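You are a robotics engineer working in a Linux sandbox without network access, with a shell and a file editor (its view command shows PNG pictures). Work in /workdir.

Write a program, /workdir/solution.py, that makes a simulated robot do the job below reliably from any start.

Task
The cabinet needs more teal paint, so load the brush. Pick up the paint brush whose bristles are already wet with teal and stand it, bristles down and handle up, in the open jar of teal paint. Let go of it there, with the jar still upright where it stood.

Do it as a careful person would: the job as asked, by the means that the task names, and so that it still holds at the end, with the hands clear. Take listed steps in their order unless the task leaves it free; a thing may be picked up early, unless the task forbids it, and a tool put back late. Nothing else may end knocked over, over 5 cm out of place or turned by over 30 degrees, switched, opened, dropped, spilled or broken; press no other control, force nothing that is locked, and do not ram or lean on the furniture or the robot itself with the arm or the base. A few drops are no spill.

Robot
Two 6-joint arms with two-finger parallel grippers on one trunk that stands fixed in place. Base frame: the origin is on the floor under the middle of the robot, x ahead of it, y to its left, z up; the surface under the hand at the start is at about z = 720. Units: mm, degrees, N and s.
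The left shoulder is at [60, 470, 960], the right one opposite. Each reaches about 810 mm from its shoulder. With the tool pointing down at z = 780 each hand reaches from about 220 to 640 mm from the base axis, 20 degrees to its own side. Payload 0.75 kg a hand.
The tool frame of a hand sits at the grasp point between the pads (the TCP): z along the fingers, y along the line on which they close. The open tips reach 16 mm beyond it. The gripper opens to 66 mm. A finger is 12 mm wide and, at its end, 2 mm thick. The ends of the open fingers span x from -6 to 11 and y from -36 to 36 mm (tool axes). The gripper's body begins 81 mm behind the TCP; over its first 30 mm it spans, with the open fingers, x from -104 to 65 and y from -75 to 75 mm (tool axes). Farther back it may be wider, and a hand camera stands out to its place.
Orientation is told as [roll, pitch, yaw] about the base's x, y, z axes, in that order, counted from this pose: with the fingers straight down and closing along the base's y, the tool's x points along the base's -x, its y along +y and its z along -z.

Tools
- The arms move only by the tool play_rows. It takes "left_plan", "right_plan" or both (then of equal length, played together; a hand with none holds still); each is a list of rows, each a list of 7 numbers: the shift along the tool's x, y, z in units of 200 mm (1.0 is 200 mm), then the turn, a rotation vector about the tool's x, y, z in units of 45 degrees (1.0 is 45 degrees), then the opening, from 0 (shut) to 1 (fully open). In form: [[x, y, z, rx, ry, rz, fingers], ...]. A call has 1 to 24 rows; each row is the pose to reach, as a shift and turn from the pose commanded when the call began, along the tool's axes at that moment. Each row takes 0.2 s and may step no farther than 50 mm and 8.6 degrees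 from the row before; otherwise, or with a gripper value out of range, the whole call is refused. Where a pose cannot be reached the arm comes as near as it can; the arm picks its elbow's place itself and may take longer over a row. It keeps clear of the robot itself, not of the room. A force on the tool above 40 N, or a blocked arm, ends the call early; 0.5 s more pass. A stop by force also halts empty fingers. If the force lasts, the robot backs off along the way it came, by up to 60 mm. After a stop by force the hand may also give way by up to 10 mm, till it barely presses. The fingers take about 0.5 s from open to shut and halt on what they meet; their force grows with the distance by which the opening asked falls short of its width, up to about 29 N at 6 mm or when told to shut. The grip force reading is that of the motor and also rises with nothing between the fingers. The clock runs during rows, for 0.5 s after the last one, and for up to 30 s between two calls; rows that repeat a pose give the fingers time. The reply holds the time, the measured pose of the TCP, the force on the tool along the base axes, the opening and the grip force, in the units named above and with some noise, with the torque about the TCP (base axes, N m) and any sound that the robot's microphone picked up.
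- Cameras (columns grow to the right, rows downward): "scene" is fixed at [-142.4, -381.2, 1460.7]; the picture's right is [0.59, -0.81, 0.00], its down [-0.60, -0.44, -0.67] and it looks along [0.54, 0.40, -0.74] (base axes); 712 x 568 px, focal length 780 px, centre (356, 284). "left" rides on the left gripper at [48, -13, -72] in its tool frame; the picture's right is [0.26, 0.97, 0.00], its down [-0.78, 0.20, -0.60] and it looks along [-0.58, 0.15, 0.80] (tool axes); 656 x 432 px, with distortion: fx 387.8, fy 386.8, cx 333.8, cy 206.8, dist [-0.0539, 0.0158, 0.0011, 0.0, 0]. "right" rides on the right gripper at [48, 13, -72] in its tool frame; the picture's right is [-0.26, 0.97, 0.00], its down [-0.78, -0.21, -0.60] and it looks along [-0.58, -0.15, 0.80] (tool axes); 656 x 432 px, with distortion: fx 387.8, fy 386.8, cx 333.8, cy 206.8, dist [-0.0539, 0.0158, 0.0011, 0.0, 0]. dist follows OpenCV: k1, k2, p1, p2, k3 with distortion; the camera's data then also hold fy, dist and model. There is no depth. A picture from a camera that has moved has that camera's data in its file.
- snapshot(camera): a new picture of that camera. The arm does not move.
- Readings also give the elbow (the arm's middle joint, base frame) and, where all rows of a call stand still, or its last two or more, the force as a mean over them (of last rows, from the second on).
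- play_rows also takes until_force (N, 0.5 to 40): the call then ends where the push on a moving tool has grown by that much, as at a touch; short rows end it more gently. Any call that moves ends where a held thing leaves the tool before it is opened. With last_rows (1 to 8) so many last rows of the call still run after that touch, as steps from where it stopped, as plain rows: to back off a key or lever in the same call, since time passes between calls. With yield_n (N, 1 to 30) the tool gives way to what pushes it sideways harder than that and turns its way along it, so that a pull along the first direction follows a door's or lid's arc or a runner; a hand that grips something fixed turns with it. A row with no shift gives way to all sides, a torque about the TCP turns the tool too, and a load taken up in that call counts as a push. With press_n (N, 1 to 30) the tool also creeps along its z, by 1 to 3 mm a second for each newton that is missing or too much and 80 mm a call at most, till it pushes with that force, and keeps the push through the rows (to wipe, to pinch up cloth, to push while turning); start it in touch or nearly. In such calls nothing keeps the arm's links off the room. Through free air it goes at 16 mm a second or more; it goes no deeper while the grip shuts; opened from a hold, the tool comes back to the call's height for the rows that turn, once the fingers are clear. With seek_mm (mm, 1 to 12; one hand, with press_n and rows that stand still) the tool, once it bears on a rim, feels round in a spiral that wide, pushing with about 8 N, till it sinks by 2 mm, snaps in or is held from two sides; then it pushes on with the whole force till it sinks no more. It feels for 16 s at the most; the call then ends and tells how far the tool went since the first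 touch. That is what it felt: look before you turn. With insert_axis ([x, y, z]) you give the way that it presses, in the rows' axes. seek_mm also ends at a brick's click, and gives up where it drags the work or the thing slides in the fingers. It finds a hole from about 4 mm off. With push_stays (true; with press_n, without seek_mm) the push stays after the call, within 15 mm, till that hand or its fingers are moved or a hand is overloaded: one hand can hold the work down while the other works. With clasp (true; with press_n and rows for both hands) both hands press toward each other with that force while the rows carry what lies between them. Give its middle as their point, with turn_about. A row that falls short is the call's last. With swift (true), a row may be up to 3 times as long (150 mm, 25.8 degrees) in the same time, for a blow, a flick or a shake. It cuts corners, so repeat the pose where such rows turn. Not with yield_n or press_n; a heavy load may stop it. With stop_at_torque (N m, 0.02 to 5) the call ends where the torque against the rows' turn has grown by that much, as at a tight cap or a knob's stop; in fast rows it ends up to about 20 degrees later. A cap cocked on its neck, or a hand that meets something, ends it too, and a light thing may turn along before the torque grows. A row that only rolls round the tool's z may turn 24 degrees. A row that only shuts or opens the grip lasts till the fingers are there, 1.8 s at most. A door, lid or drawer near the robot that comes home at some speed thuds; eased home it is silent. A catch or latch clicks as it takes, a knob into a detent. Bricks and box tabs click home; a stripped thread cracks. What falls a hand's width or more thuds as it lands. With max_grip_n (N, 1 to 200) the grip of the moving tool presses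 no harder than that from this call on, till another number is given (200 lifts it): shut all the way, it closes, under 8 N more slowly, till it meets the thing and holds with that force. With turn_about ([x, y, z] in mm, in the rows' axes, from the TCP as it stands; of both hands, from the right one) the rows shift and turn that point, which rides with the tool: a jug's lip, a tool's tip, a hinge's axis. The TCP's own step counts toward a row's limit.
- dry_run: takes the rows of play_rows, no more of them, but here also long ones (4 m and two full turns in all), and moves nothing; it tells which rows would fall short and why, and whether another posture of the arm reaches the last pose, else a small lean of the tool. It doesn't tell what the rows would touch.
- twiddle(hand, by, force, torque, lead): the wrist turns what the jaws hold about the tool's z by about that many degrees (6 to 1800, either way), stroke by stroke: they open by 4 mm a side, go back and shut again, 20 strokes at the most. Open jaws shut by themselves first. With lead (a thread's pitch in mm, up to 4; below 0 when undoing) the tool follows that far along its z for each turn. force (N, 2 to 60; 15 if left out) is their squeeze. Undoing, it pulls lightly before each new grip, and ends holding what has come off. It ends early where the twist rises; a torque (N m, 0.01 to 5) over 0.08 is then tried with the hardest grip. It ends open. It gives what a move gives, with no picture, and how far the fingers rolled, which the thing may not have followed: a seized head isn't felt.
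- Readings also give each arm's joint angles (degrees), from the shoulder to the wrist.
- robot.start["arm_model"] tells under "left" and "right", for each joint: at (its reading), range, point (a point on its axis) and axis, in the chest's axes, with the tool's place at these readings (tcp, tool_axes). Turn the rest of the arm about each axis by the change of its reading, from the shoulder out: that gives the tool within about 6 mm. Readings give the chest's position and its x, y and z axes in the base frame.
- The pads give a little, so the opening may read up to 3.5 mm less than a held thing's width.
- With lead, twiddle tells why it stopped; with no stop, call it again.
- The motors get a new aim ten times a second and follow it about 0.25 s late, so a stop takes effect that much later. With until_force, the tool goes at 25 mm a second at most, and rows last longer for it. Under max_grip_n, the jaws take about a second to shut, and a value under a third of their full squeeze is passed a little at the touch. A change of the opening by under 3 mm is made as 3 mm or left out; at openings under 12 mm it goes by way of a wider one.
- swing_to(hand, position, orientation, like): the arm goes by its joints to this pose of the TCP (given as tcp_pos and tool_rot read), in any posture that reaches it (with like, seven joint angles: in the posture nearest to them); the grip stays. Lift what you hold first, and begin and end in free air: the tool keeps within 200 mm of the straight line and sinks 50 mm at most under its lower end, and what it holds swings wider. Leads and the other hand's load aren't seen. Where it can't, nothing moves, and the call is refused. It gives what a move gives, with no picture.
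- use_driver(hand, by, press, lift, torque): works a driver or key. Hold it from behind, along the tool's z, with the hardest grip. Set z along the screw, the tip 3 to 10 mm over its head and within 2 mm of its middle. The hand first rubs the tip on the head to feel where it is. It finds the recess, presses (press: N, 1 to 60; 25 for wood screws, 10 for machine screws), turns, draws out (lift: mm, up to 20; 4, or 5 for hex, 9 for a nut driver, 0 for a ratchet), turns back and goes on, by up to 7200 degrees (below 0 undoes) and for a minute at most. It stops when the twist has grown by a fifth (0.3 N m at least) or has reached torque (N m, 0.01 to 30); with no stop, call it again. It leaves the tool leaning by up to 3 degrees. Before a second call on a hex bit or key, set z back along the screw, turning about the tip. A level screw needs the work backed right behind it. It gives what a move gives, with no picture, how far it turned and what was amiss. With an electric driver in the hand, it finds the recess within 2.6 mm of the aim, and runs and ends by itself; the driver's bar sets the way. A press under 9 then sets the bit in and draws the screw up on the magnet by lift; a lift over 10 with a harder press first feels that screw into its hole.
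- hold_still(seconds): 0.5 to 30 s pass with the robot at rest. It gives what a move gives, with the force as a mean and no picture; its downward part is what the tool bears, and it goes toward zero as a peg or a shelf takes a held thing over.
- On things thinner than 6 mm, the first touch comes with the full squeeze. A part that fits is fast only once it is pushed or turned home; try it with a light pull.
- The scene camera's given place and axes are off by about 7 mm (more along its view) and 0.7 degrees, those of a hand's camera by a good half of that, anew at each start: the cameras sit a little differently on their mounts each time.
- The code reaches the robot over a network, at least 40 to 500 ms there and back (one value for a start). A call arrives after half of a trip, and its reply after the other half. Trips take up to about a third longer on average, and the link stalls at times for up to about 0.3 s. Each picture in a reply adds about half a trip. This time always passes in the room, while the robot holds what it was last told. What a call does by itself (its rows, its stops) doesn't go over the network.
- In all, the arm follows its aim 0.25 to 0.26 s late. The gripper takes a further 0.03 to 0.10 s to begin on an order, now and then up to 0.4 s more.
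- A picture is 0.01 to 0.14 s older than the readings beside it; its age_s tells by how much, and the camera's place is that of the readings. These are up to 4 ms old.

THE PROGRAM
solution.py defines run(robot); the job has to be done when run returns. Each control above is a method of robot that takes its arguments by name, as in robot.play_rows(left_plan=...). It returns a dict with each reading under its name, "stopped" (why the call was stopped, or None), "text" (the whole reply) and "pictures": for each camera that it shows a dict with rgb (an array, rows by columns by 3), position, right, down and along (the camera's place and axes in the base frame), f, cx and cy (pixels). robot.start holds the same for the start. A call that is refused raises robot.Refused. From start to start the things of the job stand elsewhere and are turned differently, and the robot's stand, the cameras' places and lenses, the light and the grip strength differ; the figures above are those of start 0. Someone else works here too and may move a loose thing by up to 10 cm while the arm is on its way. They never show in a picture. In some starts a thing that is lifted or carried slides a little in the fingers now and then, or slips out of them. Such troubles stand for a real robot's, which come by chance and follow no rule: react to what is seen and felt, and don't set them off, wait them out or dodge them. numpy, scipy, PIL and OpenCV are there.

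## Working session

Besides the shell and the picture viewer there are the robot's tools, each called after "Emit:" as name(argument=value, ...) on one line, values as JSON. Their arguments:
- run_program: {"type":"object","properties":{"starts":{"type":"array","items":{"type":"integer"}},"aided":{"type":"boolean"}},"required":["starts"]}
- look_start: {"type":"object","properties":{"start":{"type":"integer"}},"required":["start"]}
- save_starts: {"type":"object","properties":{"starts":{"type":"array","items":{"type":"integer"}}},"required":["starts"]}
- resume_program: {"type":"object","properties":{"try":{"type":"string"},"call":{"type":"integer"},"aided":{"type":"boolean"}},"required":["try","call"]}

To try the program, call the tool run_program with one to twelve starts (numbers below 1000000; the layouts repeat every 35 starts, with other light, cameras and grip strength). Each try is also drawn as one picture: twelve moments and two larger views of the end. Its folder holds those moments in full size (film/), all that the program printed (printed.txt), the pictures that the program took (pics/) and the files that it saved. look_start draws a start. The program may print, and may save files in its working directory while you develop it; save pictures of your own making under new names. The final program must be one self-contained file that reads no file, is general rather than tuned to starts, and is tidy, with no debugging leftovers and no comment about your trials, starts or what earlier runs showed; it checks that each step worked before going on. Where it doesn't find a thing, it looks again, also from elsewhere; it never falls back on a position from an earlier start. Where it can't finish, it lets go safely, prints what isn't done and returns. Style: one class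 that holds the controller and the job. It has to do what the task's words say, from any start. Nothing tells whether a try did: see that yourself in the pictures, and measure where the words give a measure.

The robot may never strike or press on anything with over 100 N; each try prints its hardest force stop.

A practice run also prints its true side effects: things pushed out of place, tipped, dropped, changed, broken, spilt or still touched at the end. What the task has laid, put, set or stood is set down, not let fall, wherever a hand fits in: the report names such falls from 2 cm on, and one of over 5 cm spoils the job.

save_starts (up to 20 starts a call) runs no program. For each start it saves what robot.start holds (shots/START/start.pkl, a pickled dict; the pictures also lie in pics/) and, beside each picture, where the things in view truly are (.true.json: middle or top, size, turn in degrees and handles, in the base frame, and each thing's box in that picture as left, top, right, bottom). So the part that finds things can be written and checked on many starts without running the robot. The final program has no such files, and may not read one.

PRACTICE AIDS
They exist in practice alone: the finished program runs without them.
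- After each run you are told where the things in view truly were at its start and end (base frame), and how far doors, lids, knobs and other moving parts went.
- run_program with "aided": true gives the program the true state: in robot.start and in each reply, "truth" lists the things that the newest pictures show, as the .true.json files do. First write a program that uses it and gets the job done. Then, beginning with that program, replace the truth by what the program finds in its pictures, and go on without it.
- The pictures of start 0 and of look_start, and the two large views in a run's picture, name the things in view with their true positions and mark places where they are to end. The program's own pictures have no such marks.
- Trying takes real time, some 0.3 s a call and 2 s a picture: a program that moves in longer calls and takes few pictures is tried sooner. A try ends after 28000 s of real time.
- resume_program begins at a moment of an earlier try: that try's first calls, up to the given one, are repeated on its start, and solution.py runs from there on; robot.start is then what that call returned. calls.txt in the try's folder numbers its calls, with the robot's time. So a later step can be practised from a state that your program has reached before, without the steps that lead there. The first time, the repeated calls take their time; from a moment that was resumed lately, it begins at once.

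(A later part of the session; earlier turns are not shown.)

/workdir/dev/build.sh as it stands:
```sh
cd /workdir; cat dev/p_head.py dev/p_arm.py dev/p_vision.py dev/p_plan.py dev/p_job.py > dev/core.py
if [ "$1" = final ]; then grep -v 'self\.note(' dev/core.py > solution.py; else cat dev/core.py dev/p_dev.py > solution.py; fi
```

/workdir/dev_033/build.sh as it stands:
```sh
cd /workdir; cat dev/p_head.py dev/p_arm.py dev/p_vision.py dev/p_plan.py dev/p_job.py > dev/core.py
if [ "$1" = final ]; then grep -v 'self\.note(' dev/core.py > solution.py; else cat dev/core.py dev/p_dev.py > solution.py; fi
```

```bash
cd /workdir && sh dev/build.sh final && python3 dev/lint.py; wc -l solution.py; sed -n 1,330p solution.py
```

```text
unused def __init__
undefined set()
undefined self. set()
1323 solution.py
"""Stand the teal-wet brush, bristles down, in the open jar of teal paint.

One hand takes the brush by its neck and turns it upright; the other hand's
camera watches brush and jar and guides the brush in. Lengths are in mm, angles
in degrees, poses are 4 x 4 matrices in the base frame.
"""
import itertools
from functools import partial

import cv2
import numpy as np
from scipy.spatial.transform import Rotation

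TABLE_Z = 720.0
UP = np.array([0.0, 0.0, 1.0])

# Brush frame: origin at the bristle tips, x to the handle's end, z through the flat face.
BRUSH_STATIONS = [0, 48, 80, 98, 104, 110, 116, 127, 140, 160, 185, 200, 215, 224, 228]
BRUSH_HALF_WIDTHS = [21, 19.5, 18.5, 18, 15, 10.5, 8.5, 7.5, 8.3, 11, 13.3, 12.7, 10, 5.5, 1]
BRUSH_HALF_THICKNESS = 5.5
BRUSH_AXIS_Z = TABLE_Z + 7.0
BRUSH_LENGTH = 228.0
PAINT_END, BRISTLE_END, FERRULE_END, SHOULDER_END, NECK = 27.0, 48.0, 80.0, 98.0, 130.0

# Jar frame: origin under its middle, on the table.
JAR_RADIUS, RIM_RADIUS, FOOT_RADIUS = 43.8, 42.5, 43.1
JAR_HEIGHT, JAR_FLOOR = 88.0, 3.0

# Tool frame: where the pads take the brush, and the hand as spheres (x, y, z, radius).
FINGER_CORNERS = np.array([[-6.0, 0.0, 16.0], [11.0, 0.0, 16.0]])
FINGER_SPHERES = [(x, side * y, z, r) for side in (-1, 1)
                  for x, y, z, r in ((2, 34, 6, 8), (1, 40, -20, 13), (-14, 43, -55, 14), (16, 43, -55, 14))]
BODY_SPHERES = [(x, side * y, z, r) for side in (-1, 1)
                for x, y, z, r in ((-9, 64, -92, 13), (9, 64, -92, 13), (-16, 30, -94, 15), (16, 30, -94, 15))]
BODY_SPHERES += [(54, 0, -80, 16), (-90, 0, -106, 29), (-48, 0, -118, 16),
                 (0, 0, -120, 34), (0, 0, -160, 40), (0, 0, -200, 42)]
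HAND_SPHERES = np.array(FINGER_SPHERES + BODY_SPHERES, float)
CAMERA_IN_TOOL = np.array([48.0, 0.0, -72.0])
CAMERA_PITCH = 36.0
FULL_OPENING, LEAST_HELD_WIDTH, LEAST_NECK_WIDTH = 66.0, 1.5, 13.3

# The robot's own table-like base plate, and the room that the hands may use.
PLATE_LOW, PLATE_HIGH = np.array([-240.0, -600.0, 768.0]), np.array([176.0, 600.0, 827.0])
WORK_AREA = (np.array([90.0, -480.0]), np.array([720.0, 520.0]))
HAND_X_RANGE = (-120.0, 700.0)
CARRY_Z = 985.0

# Putting the brush in: the tips' height over the jar's floor, the lean, and how far off the jar's middle
# the brush's axis passes the rim when it leans there. A steep brush stays put on the slippery floor.
HOVER_HEIGHT, MOUTH_HEIGHT = 122.0, 72.0
LEAN, RIM_CONTACT = 2.5, 26.5
RETREAT = 70.0

# How far the held brush may be off where it is expected, along and about its own axes:
# by the arm's error at first sight, by its play from look to look, and by sliding between the pads.
ARM_SPREAD, SWAY_SPREAD, SLIP_SPREAD = (15, 12, 15, 4, 20, 6), (3, 4, 4, 1, 2.5, 2), (15, 0, 12, 0, 20, 0)

# Joints rest this far off their command (weight), give or take the dead band (friction).
JOINT_SAG = np.array([0.0, -1.35, -0.4, 0.0, 0.0, 0.0])
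DEAD_BAND = np.array([0.15, 1.1, 0.45, 0.25, 0.3, 0.2])

ATTEMPTS, TRIES_PER_GRIP = 14, 4
HANDS = ("left", "right")
OTHER = {"left": "right", "right": "left"}


class Setback(Exception):
    """A step did not work; the job starts over from a fresh look."""


def turn(axis, degrees):
    """Pose that turns about x (0), y (1) or z (2)."""
    c, s = np.cos(np.radians(degrees)), np.sin(np.radians(degrees))
    i, j = (axis + 1) % 3, (axis + 2) % 3
    pose = np.eye(4)
    pose[i, i], pose[i, j], pose[j, i], pose[j, j] = c, -s, s, c
    return pose


def shift(x=0.0, y=0.0, z=0.0):
    pose = np.eye(4)
    pose[:3, 3] = x, y, z
    return pose


def apply(pose, points):
    return np.asarray(points, float) @ pose[:3, :3].T + pose[:3, 3]


def unit(vectors):
    return vectors / (np.linalg.norm(vectors, axis=-1, keepdims=True) + 1e-9)


def heading(vector):
    return np.degrees(np.arctan2(vector[1], vector[0]))


def wrap(degrees):
    return (degrees + 180.0) % 360.0 - 180.0


def twist_between(start, end):
    """Shift and rotation vector from one pose to another, in the first one's axes."""
    step = np.linalg.inv(start) @ end
    return np.r_[step[:3, 3], Rotation.from_matrix(step[:3, :3]).as_rotvec(degrees=True)]


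def twisted(pose, twist):
    step = shift(*twist[:3])
    step[:3, :3] = Rotation.from_rotvec(twist[3:], degrees=True).as_matrix()
    return pose @ step


FINGERS_DOWN = turn(1, 180)
PADS = shift(z=10)    # a held brush swings about this point of the tool
FLAT, ON_EDGE = np.eye(4), shift(z=10) @ turn(0, 90)    # how a brush can lie on the table


class BrushLoader:
    """Controller and job."""

    def __init__(self, robot):
        self.robot = robot
        self.state = robot.start
        self.arms = {hand: self.read_arm(robot.start, hand) for hand in HANDS}
        self.slack = {hand: np.zeros(6) for hand in HANDS}
        self.fingers = {hand: 1.0 for hand in HANDS}
        self.holder = None      # the hand that holds the brush
        self.seat = None        # the brush's pose in that hand's tool frame
        self.in_hand = None     # the same as measured at the jar, which takes up the arm's own error
        self.jar = None         # the jar's foot
        self.brush = None       # the brush's pose on the table, as if it lay flat
        self.lie = FLAT         # how it really lies there
        self.stood = None       # the brush's pose in the jar, once it may be there
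        self.table_views = []   # latest pictures that show where the table is free
        self.jar_sights = {}    # for each camera: its pose, the jar's pose as it had it, and the edges it saw
        self.tried_bearings = []    # the ways of leaning the brush that were tried with the present grip

    # ------------------------------------------------------------------ arm geometry

    @staticmethod
    def read_arm(start, hand):
        model = start["arm_model"][hand]
        shoulder, elbow, wrist = np.array(model["point"])[[1, 3, 5]]
        upper = elbow - shoulder
        crank = np.degrees(np.arccos(unit(upper)[2])) - model["at"][1]
        limits = np.delete(np.array(model["range"], float), 2, axis=0)
        limits[2, 0], limits[4, 0] = crank + 10, 8.0    # a bent elbow and wrist keep the arm off singular postures
        return {
            "shoulder": shoulder + start["chest position"],
            "lengths": [np.linalg.norm(link) for link in (upper, wrist - elbow, model["tcp"] - wrist)],
            "crank": crank,
            "sign": np.sign(model["axis"][0][2]),
            "limits": limits,
        }

    def forward(self, hand, joints):
        """Tool pose and elbow position at these joint angles."""
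        arm = self.arms[hand]
        (upper, fore, tool), sign = arm["lengths"], arm["sign"]
        elbow = (shift(*arm["shoulder"]) @ turn(2, sign * joints[0])
                 @ turn(1, joints[1] + arm["crank"]) @ shift(z=upper))
        pose = (elbow @ turn(1, joints[2] - arm["crank"]) @ shift(z=fore) @ turn(2, sign * joints[3])
                @ turn(1, joints[4]) @ turn(2, sign * joints[5]) @ shift(z=tool))
        return pose, elbow[:3, 3]

    def inverse(self, hand, pose):
        """Joint angles for a tool pose, elbow up; they may lie outside the joints' ranges."""
        arm = self.arms[hand]
        (upper, fore, tool), sign = arm["lengths"], arm["sign"]
        wrist = pose[:3, 3] - tool * pose[:3, 2] - arm["shoulder"]
        bend = np.arccos(np.clip((wrist @ wrist - upper ** 2 - fore ** 2) / (2 * upper * fore), -1, 1))
        if bend < 0.1:
            return np.full(6, 999.0)
        lean = np.degrees(np.arctan2(np.hypot(*wrist[:2]), wrist[2])
                          - np.arctan2(fore * np.sin(bend), upper + fore * np.cos(bend)))
        rest = (turn(2, heading(wrist)) @ turn(1, lean + np.degrees(bend))).T @ pose
        return np.array([sign * heading(wrist), lean - arm["crank"], np.degrees(bend) + arm["crank"],
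                         sign * heading(rest[:2, 2]), np.degrees(np.arccos(np.clip(rest[2, 2], -1, 1))),
                         sign * heading([-rest[2, 0], rest[2, 1]])])

    def joint_room(self, hand, pose):
        """Degrees left to the nearest joint limit; the shoulder's count double, as it moves least."""
        joints, limits = self.inverse(hand, pose), self.arms[hand]["limits"]
        return (np.minimum(joints - limits[:, 0], limits[:, 1] - joints) * [1, 2, 1, 1, 1, 1]).min()

    def spheres(self, hand, pose):
        """Hand, forearm and upper arm as rows of x, y, z, radius."""
        _, elbow = self.forward(hand, self.inverse(hand, pose))
        own = apply(pose, HAND_SPHERES[:, :3])
        links = np.r_[np.linspace(own[-1], elbow, 7)[1:], np.linspace(elbow, self.arms[hand]["shoulder"], 6)[1:]]
        return np.r_[np.c_[own, HAND_SPHERES[:, 3]], np.c_[links, np.full(len(links), 36.0)]]

    @staticmethod
    def brush_spheres(pose):
        stations = np.arange(10.0, BRUSH_LENGTH, 21.0)
        return np.c_[apply(pose, stations[:, None] * [1, 0, 0]),
                     np.interp(stations, BRUSH_STATIONS, BRUSH_HALF_WIDTHS)]

    @staticmethod
    def gap_between(first, second):
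        distance = np.linalg.norm(first[:, None, :3] - second[None, :, :3], axis=-1)
        return (distance - first[:, None, 3] - second[None, :, 3]).min()

    @staticmethod
    def gap_to_plate(spheres):
        outside = np.maximum(np.maximum(PLATE_LOW - spheres[:, :3], spheres[:, :3] - PLATE_HIGH), 0)
        return (np.linalg.norm(outside, axis=1) - spheres[:, 3]).min()

    def gap_to_jar(self, spheres):
        if self.jar is None:
            return np.inf
        aside = np.linalg.norm(spheres[:, :2] - self.jar[:2], axis=1) - JAR_RADIUS - 2
        above = spheres[:, 2] - TABLE_Z - JAR_HEIGHT
        return (np.hypot(np.maximum(aside, 0), np.maximum(above, 0)) - spheres[:, 3]).min()

    def clearance(self, hand, pose, obstacles=None):
        """Least gap of the arm to table clutter, jar, robot and `obstacles` (spheres)."""
        arm = self.spheres(hand, pose)
        own, body = arm[:len(HAND_SPHERES)], arm[len(FINGER_SPHERES):]
        turrets = np.array([[*(self.arms[side]["shoulder"] - drop * UP), 75.0]
                            for side in HANDS for drop in (30, 100)])
        gaps = [self.gap_to_plate(arm), self.gap_to_jar(arm),
                (body[:, 2] - body[:, 3]).min() - TABLE_Z - 22,
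                self.gap_between(own, np.r_[turrets, arm[-5:]]),
                (own[:, 0] - own[:, 3]).min() - HAND_X_RANGE[0], HAND_X_RANGE[1] - (own[:, 0] + own[:, 3]).max()]
        if obstacles is not None:
            gaps.append(self.gap_between(arm, obstacles) - 25)
        return min(gaps)

    def fits(self, hand, poses, obstacles=None, room=6.0, gap=12.0):
        return all(self.joint_room(hand, pose) >= room and self.clearance(hand, pose, obstacles) >= gap
                   for pose in poses)

    def in_the_way(self, hand):
        """Spheres of the other arm, and of the brush if that arm holds it or it stands in the jar."""
        other = OTHER[hand]
        brush = self.pose(other) @ self.in_hand if self.holder == other else self.stood
        spheres = self.spheres(other, self.pose(other))
        return spheres if brush is None else np.r_[spheres, self.brush_spheres(brush)]

    # ------------------------------------------------------------------ paths

    @staticmethod
    def line(start, end, step=25.0, step_degrees=6.0):
        """Poses along the straight line and the shortest turn, without the start."""
        twist = twist_between(start, end)
        count = int(max(np.linalg.norm(twist[:3]) / step, np.linalg.norm(twist[3:]) / step_degrees)) + 1
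        return [twisted(start, twist * k / count) for k in range(1, count + 1)]

    def lines(self, poses, step=20.0, step_degrees=6.0):
        return [pose for start, end in zip(poses, poses[1:]) for pose in self.line(start, end, step, step_degrees)]

    def raised(self, hand, pose, height):
        """The pose lifted to that height, and drawn towards the shoulder as far as the arm's reach asks."""
        upper, fore, tool = self.arms[hand]["lengths"]
        wrist = pose[:3, 3] - tool * pose[:3, 2] - self.arms[hand]["shoulder"]
        rise, reach = max(0.0, height - pose[2, 3]), max(np.linalg.norm(wrist), 0.96 * (upper + fore))
        pull = max(0.0, np.hypot(*wrist[:2]) - np.sqrt(max(0.0, reach ** 2 - (wrist[2] + rise) ** 2)))
        return shift(*(rise * UP - pull * unit(wrist * [1, 1, 0]))) @ pose

    def paths(self, hand, start, end):
        """Ways to a pose: straight; straight, but turning as the joints would; by the joints alone."""
        yield self.line(start, end)
        first, last = self.inverse(hand, start), self.inverse(hand, end)
        count = int(max(np.abs(last - first).max() / 5, np.linalg.norm((end - start)[:3, 3]) / 22)) + 1
        swing = [self.forward(hand, joints)[0] for joints in np.linspace(first, last, count + 1)[1:]]
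        yield list(self.placed(swing, np.linspace(start[:3, 3], end[:3, 3], count + 1)[1:]))
        yield swing

    def leg(self, hand, start, end, obstacles, lowest):
        """The first of these ways that is smooth for the joints and keeps clear of everything, or None."""
        room = min(2.0, self.joint_room(hand, start) - 1)
        gap = min(15.0, self.clearance(hand, start, obstacles) - 3, self.clearance(hand, end, obstacles) - 3)
        lowest = min(lowest, start[2, 3] - 5, end[2, 3] - 5)
        for path in self.paths(hand, start, end):
            joints = np.array([self.inverse(hand, pose) for pose in [start] + path])
            if (np.abs(np.diff(joints, axis=0)).max() < 14 and min(pose[2, 3] for pose in path) >= lowest
                    and self.fits(hand, path, obstacles, room, gap)):
                return path
        return None

    def route(self, hand, start, end, obstacles, lowest=CARRY_Z - 20):
        """A path that goes up, across and down as far as it has to, or None."""
        raised = partial(self.raised, hand)
        detours = [[raised(start, height), raised(end, height)] for height in (lowest + 10, 1060, 1140)]
        if min(start[2, 3], end[2, 3]) > 890:
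            detours += [[raised(start, lowest + 10)], [raised(end, lowest + 10)], []]
        detours.append([raised(start, CARRY_Z), self.parking_pose(hand), raised(end, CARRY_Z)])
        for detour in detours:
            stops = [start] + [pose for pose in detour if not np.allclose(pose, start) and not np.allclose(pose, end)]
            if not self.fits(hand, stops[1:], obstacles, 2.0, 5.0):
                continue
            legs = [self.leg(hand, here, there, obstacles, lowest) for here, there in zip(stops, stops[1:] + [end])]
            if all(legs):
                return sum(legs, [])
        return None

    def parking_pose(self, hand):
        x, y, z = self.arms[hand]["shoulder"]
        return shift(x + 250, y * 0.9, z + 120) @ FINGERS_DOWN

    # ------------------------------------------------------------------ moving

    def pose(self, hand):
        pose = shift(*self.state[hand + "_tcp_pos"])
        pose[:3, :3] = Rotation.from_euler("xyz", self.state[hand + "_tool_rot"], degrees=True).as_matrix()
        return pose @ FINGERS_DOWN

    def opening(self, hand):
        return self.state[hand + "_opening"]

    def play(self, hand, twists, **options):
        rows = [[*(twist[:3] / 200), *(twist[3:] / 45), self.fingers[hand]] for twist in twists]
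        try:
            self.state = self.robot.play_rows(**{hand + "_plan": np.array(rows).tolist()}, **options)
        except self.robot.Refused as refusal:
            raise Setback(f"a move was refused ({refusal})") from None
        if self.holder == hand and self.opening(hand) < LEAST_HELD_WIDTH:
            self.holder = None
            if np.linalg.norm((self.pose(hand) @ self.in_hand)[:2, 3] - self.jar[:2]) < JAR_RADIUS:
                self.stood = self.standing(0.0, 0.0)
            raise Setback("the brush slipped out of the fingers")

    def follow(self, hand, path, **options):
        """Go along a path, leading each joint by its dead band; tells whether it ran to its end."""
        joints, slack = self.inverse(hand, self.pose(hand)), self.slack[hand]
        aims = [self.forward(hand, joints + JOINT_SAG + slack)[0]]
        first = joints
        for pose in path:
```

```bash
cd /workdir && sed -n 330,680p solution.py
```

```text
        for pose in path:
            before, joints = joints, self.inverse(hand, pose)
            if np.abs(joints - before).max() > 40:
                raise Setback("a pose is out of the arm's reach")
            slack = np.clip(slack + 5 * (joints - before), -DEAD_BAND, DEAD_BAND)
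            aims += self.line(aims[-1], self.forward(hand, joints + JOINT_SAG + slack)[0], 45.0, 8.0)
        done, base = True, 0
        while done and base < len(aims) - 1:
            chunk = [twist_between(aims[base], aim) for aim in aims[base + 1:base + 25]]
            turned = np.array([np.linalg.norm(twist[3:]) for twist in chunk])
            chunk = chunk[:max(1, int(np.cumprod(turned < 120).sum()))]
            self.play(hand, chunk, **options)
            base += len(chunk)
            done = not self.state["stopped"] and "out of reach" not in self.state["text"]
        reached = self.inverse(hand, self.pose(hand))
        lagging = np.where(np.abs(reached - first) < 0.5, joints - reached, 0)
        self.slack[hand] = np.clip(slack + lagging, -DEAD_BAND, DEAD_BAND)
        return done

    def move(self, hand, path):
        if not self.follow(hand, path):
            raise Setback(f"the {hand} arm did not get through ({self.state['stopped'] or 'out of reach'})")

    def ease_off(self, hand, push):
        """Take back a part of the command (base frame) that the hand could not follow."""
        rows = int(np.linalg.norm(push) / 20) + 1
        self.play(hand, np.linspace(0, np.r_[-push @ self.pose(hand)[:3, :3], 0, 0, 0], rows + 1)[1:])

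    def settle(self, hand, target, point=(0, 0, 0), tolerance=2.5, step=25.0):
        """Go straight to a pose and correct until `point` (tool frame) is within the tolerance."""
        push = np.zeros(3)
        for _ in range(4):
            self.move(hand, self.line(self.pose(hand), target, step))
            if np.linalg.norm(apply(self.pose(hand), point) - apply(target, point)) < tolerance:
                return
            push += (target - self.pose(hand))[:3, 3]
            if np.linalg.norm(push) > 25 or (push[2] < -5 and self.state[hand + "_force"][2] > 16):
                self.ease_off(hand, push)
                raise Setback(f"something is in the {hand} hand's way")

    def touch_down(self, hand, target, leeway):
        """Step down until the hand or its load rests, at most `leeway` below `target`, and take the push off."""
        push = np.zeros(3)
        for _ in range(20):
            height = (self.pose(hand) - target)[2, 3]
            goal = shift(z=height - (3.0 if height < 10 else 4.5)) @ target
            if not self.follow(hand, [goal]):
                return
            lag = (goal - self.pose(hand))[:3, 3]
            push = lag + (push if lag[2] < -1.5 else 0)
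            pressing = self.state[hand + "_force"][2] > 16 and lag[2] < -1
            if pressing or -push[2] > 4 + 0.6 * max(height, 0) or (goal - target)[2, 3] < -leeway:
                break
        self.ease_off(hand, push - 2 * UP)

    def rise(self, hand, height):
        start = self.pose(hand)
        if start[2, 3] < height - 5:
            heights = np.linspace(start[2, 3], height, int((height - start[2, 3]) / 25) + 2)[1:]
            self.follow(hand, [self.raised(hand, start, z) for z in heights])

    def travel(self, hand, target, lowest=CARRY_Z - 20):
        path = self.route(hand, self.pose(hand), target, self.in_the_way(hand), lowest)
        if path is None:
            raise Setback(f"there is no clear way for the {hand} arm")
        self.move(hand, path)

    def park(self, hand):
        if np.linalg.norm((self.pose(hand) - self.parking_pose(hand))[:3, 3]) > 30:
            self.travel(hand, self.parking_pose(hand))

    def park_both(self):
        """Park the hand that has a clear way first."""
        left_first = self.route("left", self.pose("left"), self.parking_pose("left"), self.in_the_way("left"))
        for hand in HANDS if left_first else HANDS[::-1]:
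            self.park(hand)

    def set_fingers(self, hand, opening, rows=3):
        self.fingers[hand] = float(np.clip(opening / FULL_OPENING, 0, 1))
        self.play(hand, [np.zeros(6)] * rows)

    def look(self, camera):
        return self.make_view(camera, self.robot.snapshot(camera=camera)["pictures"][camera])

    # ------------------------------------------------------------------ pictures

    @staticmethod
    def make_view(name, picture):
        """A picture as camera pose, lens, and maps of warmth (wood > 0 > teal) and of what robot or glare hide."""
        rgb = cv2.GaussianBlur(picture["rgb"].astype(np.float32), (0, 0), 0.7)
        light, clipped = rgb.sum(axis=2), rgb > 251
        grey = (light > 300) & (light < 720) & (np.ptp(rgb, axis=2) < 0.08 * light) & ~clipped.any(axis=2)
        if grey.any():
            rgb /= 3 * np.median(rgb[grey] / light[grey][:, None], axis=0)
        # An overexposed channel is guessed from the others: grey, unless green shows more than blue, as wood does.
        red, green, blue = np.moveaxis(rgb, 2, 0)
        blue = np.where(clipped[..., 2], rgb.max(axis=2), blue)
        yellowed = np.maximum(green, blue + np.clip(6 * (green - blue), 0, 0.2 * blue))
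        green = np.where(clipped[..., 0] & clipped[..., 1], yellowed, green)
        red = np.where(clipped[..., 0], np.maximum(red, green + 0.6 * (green - blue)), red)
        warmth = (red - blue) / np.maximum(red + green + blue, 330)
        axes = np.array([picture["right"], picture["down"], picture["along"]], float).T
        pose = shift(*picture["position"])
        pose[:3, :3] = Rotation.from_matrix(axes).as_matrix()
        return {
            "name": name, "pose": pose, "warmth": warmth,
            "height_error": 9.0 if name == "scene" else 14.0,
            "angle_error": 0.7 if name == "scene" else 4.0,
            "hidden": ((light < 270) & (np.abs(warmth) < 0.05)) | (clipped[..., 1] & (np.abs(warmth) < 0.015)),
            "focal": np.array([picture["f"], picture.get("fy", picture["f"])]),
            "centre": np.array([picture["cx"], picture["cy"]]) - 0.5,
            "radial": np.asarray(picture.get("dist", (0.0, 0.0)))[:2],
        }

    @staticmethod
    def project(view, points):
        local = (points - view["pose"][:3, 3]) @ view["pose"][:3, :3]
        flat = local[..., :2] / np.maximum(local[..., 2:], 1.0)
        r2 = np.minimum((flat ** 2).sum(axis=-1, keepdims=True), 2.0)
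        k1, k2 = view["radial"]
        return flat * (1 + r2 * (k1 + r2 * k2)) * view["focal"] + view["centre"]

    def sample(self, view, points):
        """Warmth at these points, and whether the picture shows them."""
        height, width = view["warmth"].shape
        pixel = np.rint(self.project(view, points)).astype(int)
        col, row = pixel[..., 0].clip(0, width - 1), pixel[..., 1].clip(0, height - 1)
        inside = (col == pixel[..., 0]) & (row == pixel[..., 1])
        return view["warmth"][row, col], inside & ~view["hidden"][row, col]

    @staticmethod
    def share(values, seen, doubt):
        """Mean over the seen samples, drawn towards `doubt` where few are seen."""
        weight = np.where(seen, 1.0, 0.15)
        return (np.where(seen, values, doubt) * weight).sum(axis=-1) / weight.sum(axis=-1)

    # ------------------------------------------------------------------ how the things look

    @staticmethod
    def brush_outline(poses, eye, stations, sides):
        """Points of the brush's outline as seen from `eye`, and the outward way there."""
        axis, across, tip = poses[..., None, :3, 0], poses[..., None, :3, 1], poses[..., None, :3, 3]
        outward = unit(np.cross(axis, tip - eye))
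        facing = np.tanh(8 * (outward * across).sum(axis=-1, keepdims=True))
        half = np.interp(stations, BRUSH_STATIONS, BRUSH_HALF_WIDTHS)[:, None]
        round_part = np.minimum(half, BRUSH_HALF_THICKNESS)
        reach = (half - round_part) * facing * across + round_part * outward
        return tip + stations[:, None] * axis + sides[:, None] * reach, outward

    def brush_score(self, view, poses, lowest=0.0):
        """How much each pose shows teal tips, bare bristles, a ferrule and a wooden handle (0 to 1).

        What lies nearer to the tips than station `lowest` is left out, as hidden in the jar.
        """
        eye = view["pose"][:3, 3]

        def part(stations, sides, beyond=0.0):
            stations, sides = np.array(list(itertools.product(stations, sides)), float).T
            points, outward = self.brush_outline(poses, eye, stations, sides)
            warmth, seen = self.sample(view, points + beyond * sides[:, None] * outward)
            return warmth, seen & (stations >= lowest)

        def wooden(warmth):
            return np.clip((warmth - 0.015) / 0.03, 0, 1)

        paint, seen_paint = part((6, 12, 18), (-0.7, 0, 0.7))
        bristle, seen_bristle = part((35, 42), (-0.7, -0.25, 0.25, 0.7))
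        ferrule, seen_ferrule = part((56, 64, 72), (-0.6, 0, 0.6))
        shoulder, seen_shoulder = part((86, 92, 98), (-0.7, 0, 0.7))
        handle, seen_handle = part(range(125, 222, 12), (-0.5, 0.5))
        beside, seen_beside = part((38, 90, 120, 140, 160, 180, 200, 220), (-1, 1), 7.0)
        parts = [(PAINT_END, np.clip(-paint / 0.12, 0, 1), seen_paint, 0.7),
                 (BRISTLE_END, np.clip(bristle / 0.08, 0, 1), seen_bristle, 0.7),
                 (FERRULE_END, 1 - np.clip((np.abs(ferrule) - 0.04) / 0.04, 0, 1), seen_ferrule, 0.8),
                 (SHOULDER_END, wooden(shoulder), seen_shoulder, 0.6),
                 (BRUSH_LENGTH, wooden(handle), seen_handle, 0.6),
                 (BRUSH_LENGTH, 1 - 0.7 * wooden(beside), seen_beside, 0.9)]
        return np.prod([self.share(*looks) for end, *looks in parts if end > lowest], axis=0)

    def brush_edges(self, pose, eye, lowest=0.0):
        """Edge points, their tangents, their outward ways and the sign of the warmth inside."""
        axis, across, face = pose[:3, :3].T
        stations = np.repeat(np.r_[4:23:4, 32:46:3, 84:225:4], 2).astype(float)
        sides = np.resize([-1.0, 1.0], len(stations))
        points, outward = self.brush_outline(pose, eye, stations, sides)
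        ahead, _ = self.brush_outline(pose, eye, stations + 2, sides)
        edges = [(points, ahead - points, sides[:, None] * outward, np.sign(stations - PAINT_END))]
        near_face = face * np.tanh(4 * unit(eye - pose[:3, 3]) @ face) * BRUSH_HALF_THICKNESS
        for station, way, sign, half, lift in ((1.0, -1, -1, 14, 0), (PAINT_END, -1, 1, 14, 1),
                                               (BRISTLE_END, 1, 1, 13, 1), (FERRULE_END, -1, 1, 13, 1),
                                               (BRUSH_LENGTH - 0.5, 1, 1, 1, 0)):
            line = pose[:3, 3] + station * axis + lift * near_face + np.linspace(-half, half, 5)[:, None] * across
            edges.append((line, np.tile(across, (5, 1)), np.tile(way * axis, (5, 1)), np.full(5, sign)))
        columns = [np.concatenate(column) for column in zip(*edges)]
        shown = (columns[0] - pose[:3, 3]) @ axis > lowest - 1
        return [column[shown] for column in columns]

    @staticmethod
    def jar_outline(eyes, count, grow=0.0):
        """Closed outline in the jar's frame as seen from `eyes`: far rim, side, near foot, side."""
        bearing = np.arctan2(eyes[..., 1:2], eyes[..., 0:1])
        distance = np.hypot(eyes[..., 0:1], eyes[..., 1:2])
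        tangent = np.arccos(np.minimum(JAR_RADIUS / (distance + 1e-9), 0.99))
        arc, side = np.linspace(-1, 1, 2 * count), np.linspace(12, 60, count)
        ones = np.ones(count)
        angle = bearing + np.concatenate([np.pi + arc * (np.pi - tangent), -tangent * ones,
                                          arc * tangent, tangent * ones], axis=-1)
        radius = grow + np.repeat([RIM_RADIUS, JAR_RADIUS, FOOT_RADIUS, JAR_RADIUS], [2 * count, count] * 2)
        height = np.r_[np.full(2 * count, JAR_HEIGHT - 0.5 + grow), side[::-1],
                       np.full(2 * count, JAR_FLOOR - 0.6 * grow), side]
        return np.stack([radius * np.cos(angle), radius * np.sin(angle), height + 0 * angle], axis=-1)

    def jar_score(self, view, poses):
        """How much each upright pose shows a teal rim, foot and sides with no teal around them (0 to 1)."""
        feet = poses[:, None, :3, 3]
        eyes = view["pose"][:3, 3] - poses[:, :3, 3]
        angle = np.linspace(0, 2 * np.pi, 20, endpoint=False)
        circle = np.c_[np.cos(angle), np.sin(angle), 0 * angle]

        def teal(points):
            warmth, seen = self.sample(view, feet + points)
            return np.clip((-warmth - 0.02) / 0.06, 0, 1), np.clip((warmth - 0.02) / 0.02, 0, 1), seen

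        paint, label, seen = teal(self.jar_outline(eyes, 6, -2.5))
        around, _, _ = teal(self.jar_outline(eyes, 6, 3.5))
        rim_edge, body_edge = slice(0, 12), slice(12, None)
        border = paint * (1 - around)
        rim = self.share(border[:, rim_edge], seen[:, rim_edge], 0.0)
        body = self.share(np.maximum(border, 0.6 * label)[:, body_edge], seen[:, body_edge], 0.2)
        ring = teal((RIM_RADIUS - 1) * circle + (JAR_HEIGHT - 1) * UP)[0].mean(axis=-1)
        mouth = teal(30 * circle + JAR_HEIGHT * UP)[0].mean(axis=-1)
        return rim * (0.2 + 0.8 * body) * ring * (0.7 + 0.3 * mouth) * np.minimum(1, seen.mean(axis=-1) / 0.6)

    def jar_edges(self, pose, eye):
        """Like brush_edges; along the sides the edge is either teal paint or the warm label."""
        points = apply(pose, self.jar_outline(apply(np.linalg.inv(pose), eye), 14))
        tangents = np.concatenate([np.gradient(run, axis=0) for run in np.split(points, [28, 42, 70])])
        outward = points - apply(pose, [0, 0, JAR_HEIGHT / 2])
        order = np.r_[0:84, 28:42, 70:84]
        return points[order], tangents[order], outward[order], np.where(np.arange(len(order)) < 84, -1, 1)

    # ------------------------------------------------------------------ fitting a thing to pictures

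    def match_edges(self, view, edges, pose, reach_mm):
        """Seek the model's edges in the picture; gives model points, image normals and found offsets."""
        eye = view["pose"][:3, 3]
        points, tangents, outward, signs = edges(pose, eye)
        pixels = self.project(view, points)
        along = unit(self.project(view, points + unit(tangents)) - pixels)
        normals = np.c_[-along[:, 1], along[:, 0]]
        normals *= np.sign(((self.project(view, points + unit(outward)) - pixels) * normals).sum(1))[:, None]
        reach = int(max(3, reach_mm * view["focal"][0] / np.linalg.norm(points.mean(axis=0) - eye)))
        steps = np.arange(-reach - 2, reach + 3)
        lines = (pixels[:, None] + steps[:, None] * normals[:, None]).astype(np.float32)
        profile = cv2.remap(view["warmth"], lines[..., 0], lines[..., 1], cv2.INTER_LINEAR,
                            borderMode=cv2.BORDER_REPLICATE) * signs[:, None]
        drop = profile[:, :-2] - profile[:, 2:]
        inner, peaks = profile[:, :-4], drop[:, 1:-1]
        usable = (peaks >= drop[:, :-2]) & (peaks >= drop[:, 2:]) & (peaks > 0.012) & (inner > 0.02)
        merit = np.where(usable, np.sqrt(np.abs(peaks)) / (1 + (steps[2:-2] / reach) ** 2), 0)
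        best, index = merit.argmax(axis=1), np.arange(len(points))
        before, at, after = (drop[index, best + k] for k in range(3))
        offsets = steps[best + 2] + 0.5 * (after - before) / np.maximum(2 * at - before - after, 1e-6)
        size = np.array(view["warmth"].shape[::-1])
        found = (merit.max(axis=1) > 0) & ((pixels > 3) & (pixels < size - 4)).all(axis=1)
        targets = (pixels * normals).sum(axis=1) + offsets
        return view, apply(np.linalg.inv(pose), points[found]), normals[found], targets[found]

    def solve_pose(self, matches, pose, prior, spread, scale, centre=np.eye(4)):
        """Robust least squares on matched edges, held near `prior`; also gives how many edges agree."""
        def misses(candidate):
            return np.concatenate([(self.project(view, apply(candidate, points)) * normals).sum(axis=1) - targets
                                   for view, points, normals, targets in matches])

        def residuals(candidate):
            return np.r_[misses(candidate), twist_between(prior @ centre, candidate @ centre) / spread]

        for _ in range(6):
            error = residuals(pose)
            slopes = np.array([residuals(twisted(pose, 0.01 * step)) - error for step in np.eye(6)]).T / 0.01
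            weights = np.r_[0.3 / (1 + (error[:-6] / scale) ** 2), np.ones(6)]
            weighted = slopes.T * weights
            pose = twisted(pose, -np.linalg.solve(weighted @ slopes, weighted @ error))
        return pose, int((np.abs(misses(pose)) < 1.5).sum())

    def fit(self, view, edges, pose, spread):
        prior, agreeing = pose, 0
        for reach_mm, scale in ((6, 3.0), (4.5, 2.0), (3, 1.2), (2.5, 0.8)):
            matches = [self.match_edges(view, edges, pose, reach_mm)]
            pose, agreeing = self.solve_pose(matches, pose, prior, np.array(spread, float), scale)
        return pose, agreeing

    @staticmethod
    def best_pose(score, view, poses):
        if not len(poses):
            return None, 0.0
        scores = np.concatenate([score(view, poses[k:k + 4000]) for k in range(0, len(poses), 4000)])
        return poses[scores.argmax()], float(scores.max())

    @staticmethod
    def grid(low, high, step, z):
        xs, ys = np.meshgrid(np.arange(low[0], high[0], step), np.arange(low[1], high[1], step))
        return np.c_[xs.ravel(), ys.ravel(), np.full(xs.size, z)]

    @staticmethod
    def placed(turns, positions):
        poses = np.array(np.broadcast_to(turns, (len(positions), 4, 4)))
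        poses[:, :3, 3] = positions
        return poses

    @staticmethod
    def agrees(view, pose, place):
        """Whether a thing seen at `pose` may be at `place`, given how far the camera's aim can be off."""
        distance = np.linalg.norm(place - view["pose"][:3, 3])
        return np.linalg.norm(pose[:2, 3] - place[:2]) < 8 + distance * np.radians(1.6 * view["angle_error"])

    def find_jar(self, view, near=None, within=140.0):
        """Pose of the jar as this view has it, and how many edges agree; where expected, it may be half hidden."""
        low, high = WORK_AREA if near is None else (near[:2] - within, near[:2] + within)
        levels = np.arange(-2.4, 2.5, 0.6) * view["height_error"]
        feet = np.concatenate([self.grid(low, high, 3.0, TABLE_Z + level) for level in levels])
        spokes = [[[x * radius, y * radius, JAR_HEIGHT - 2] for radius in (35, 39, 43)]
                  for x, y in ((0, 1), (0, -1), (1, 0), (-1, 0))]
        feet = feet[self.sample(view, feet[:, None] + np.array(spokes)[:, 1])[0].min(axis=1) < -0.03]
        on_rim = self.sample(view, feet[:, None, None] + spokes)[0].min(axis=2) < -0.03
        feet = feet[on_rim.sum(axis=1) >= 3]
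        pose, score = self.best_pose(self.jar_score, view, self.placed(np.eye(4), feet))
        expected = score > 0 and near is not None and self.agrees(view, pose, near)
        if score < (0.25 if expected else 0.42):
            return None, 0
        height, tilt = view["height_error"], view["angle_error"]
        pose, agreeing = self.fit(view, self.jar_edges, pose, (30, 30, height, tilt, tilt, 0.01))
        return (pose, agreeing) if agreeing >= 36 else (None, 0)

    def find_lying_brush(self, view, near=None, within=150.0):
        """Pose of the wet brush on the table as this view has it, or None."""
        low, high = WORK_AREA if near is None else (near[:2] - within, near[:2] + within)
        levels = np.arange(-2, 3) * view["height_error"]
        spots = np.concatenate([self.grid(low, high, 5.0, BRUSH_AXIS_Z + level) for level in levels])
        warmth, seen = self.sample(view, spots)
        spots = spots[seen & (warmth > 0.06)]
        poses = []
        for yaw in range(0, 360, 4):
            turned = turn(2, yaw)
            tips = spots - (PAINT_END + BRISTLE_END) / 2 * turned[:3, 0]
            warmth, seen = self.sample(view, tips + PAINT_END / 2 * turned[:3, 0])
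            poses.append(self.placed(turned, tips[seen & (warmth < -0.08)]))
        for lie, least_score in ((FLAT, 0.45), (ON_EDGE, 0.6 if near is None else 0.3)):
            pose = self.confirm_lying_brush(view, shift(z=-lie[2, 3]) @ np.concatenate(poses) @ lie, least_score, 45)
            if pose is not None:
                return pose
```

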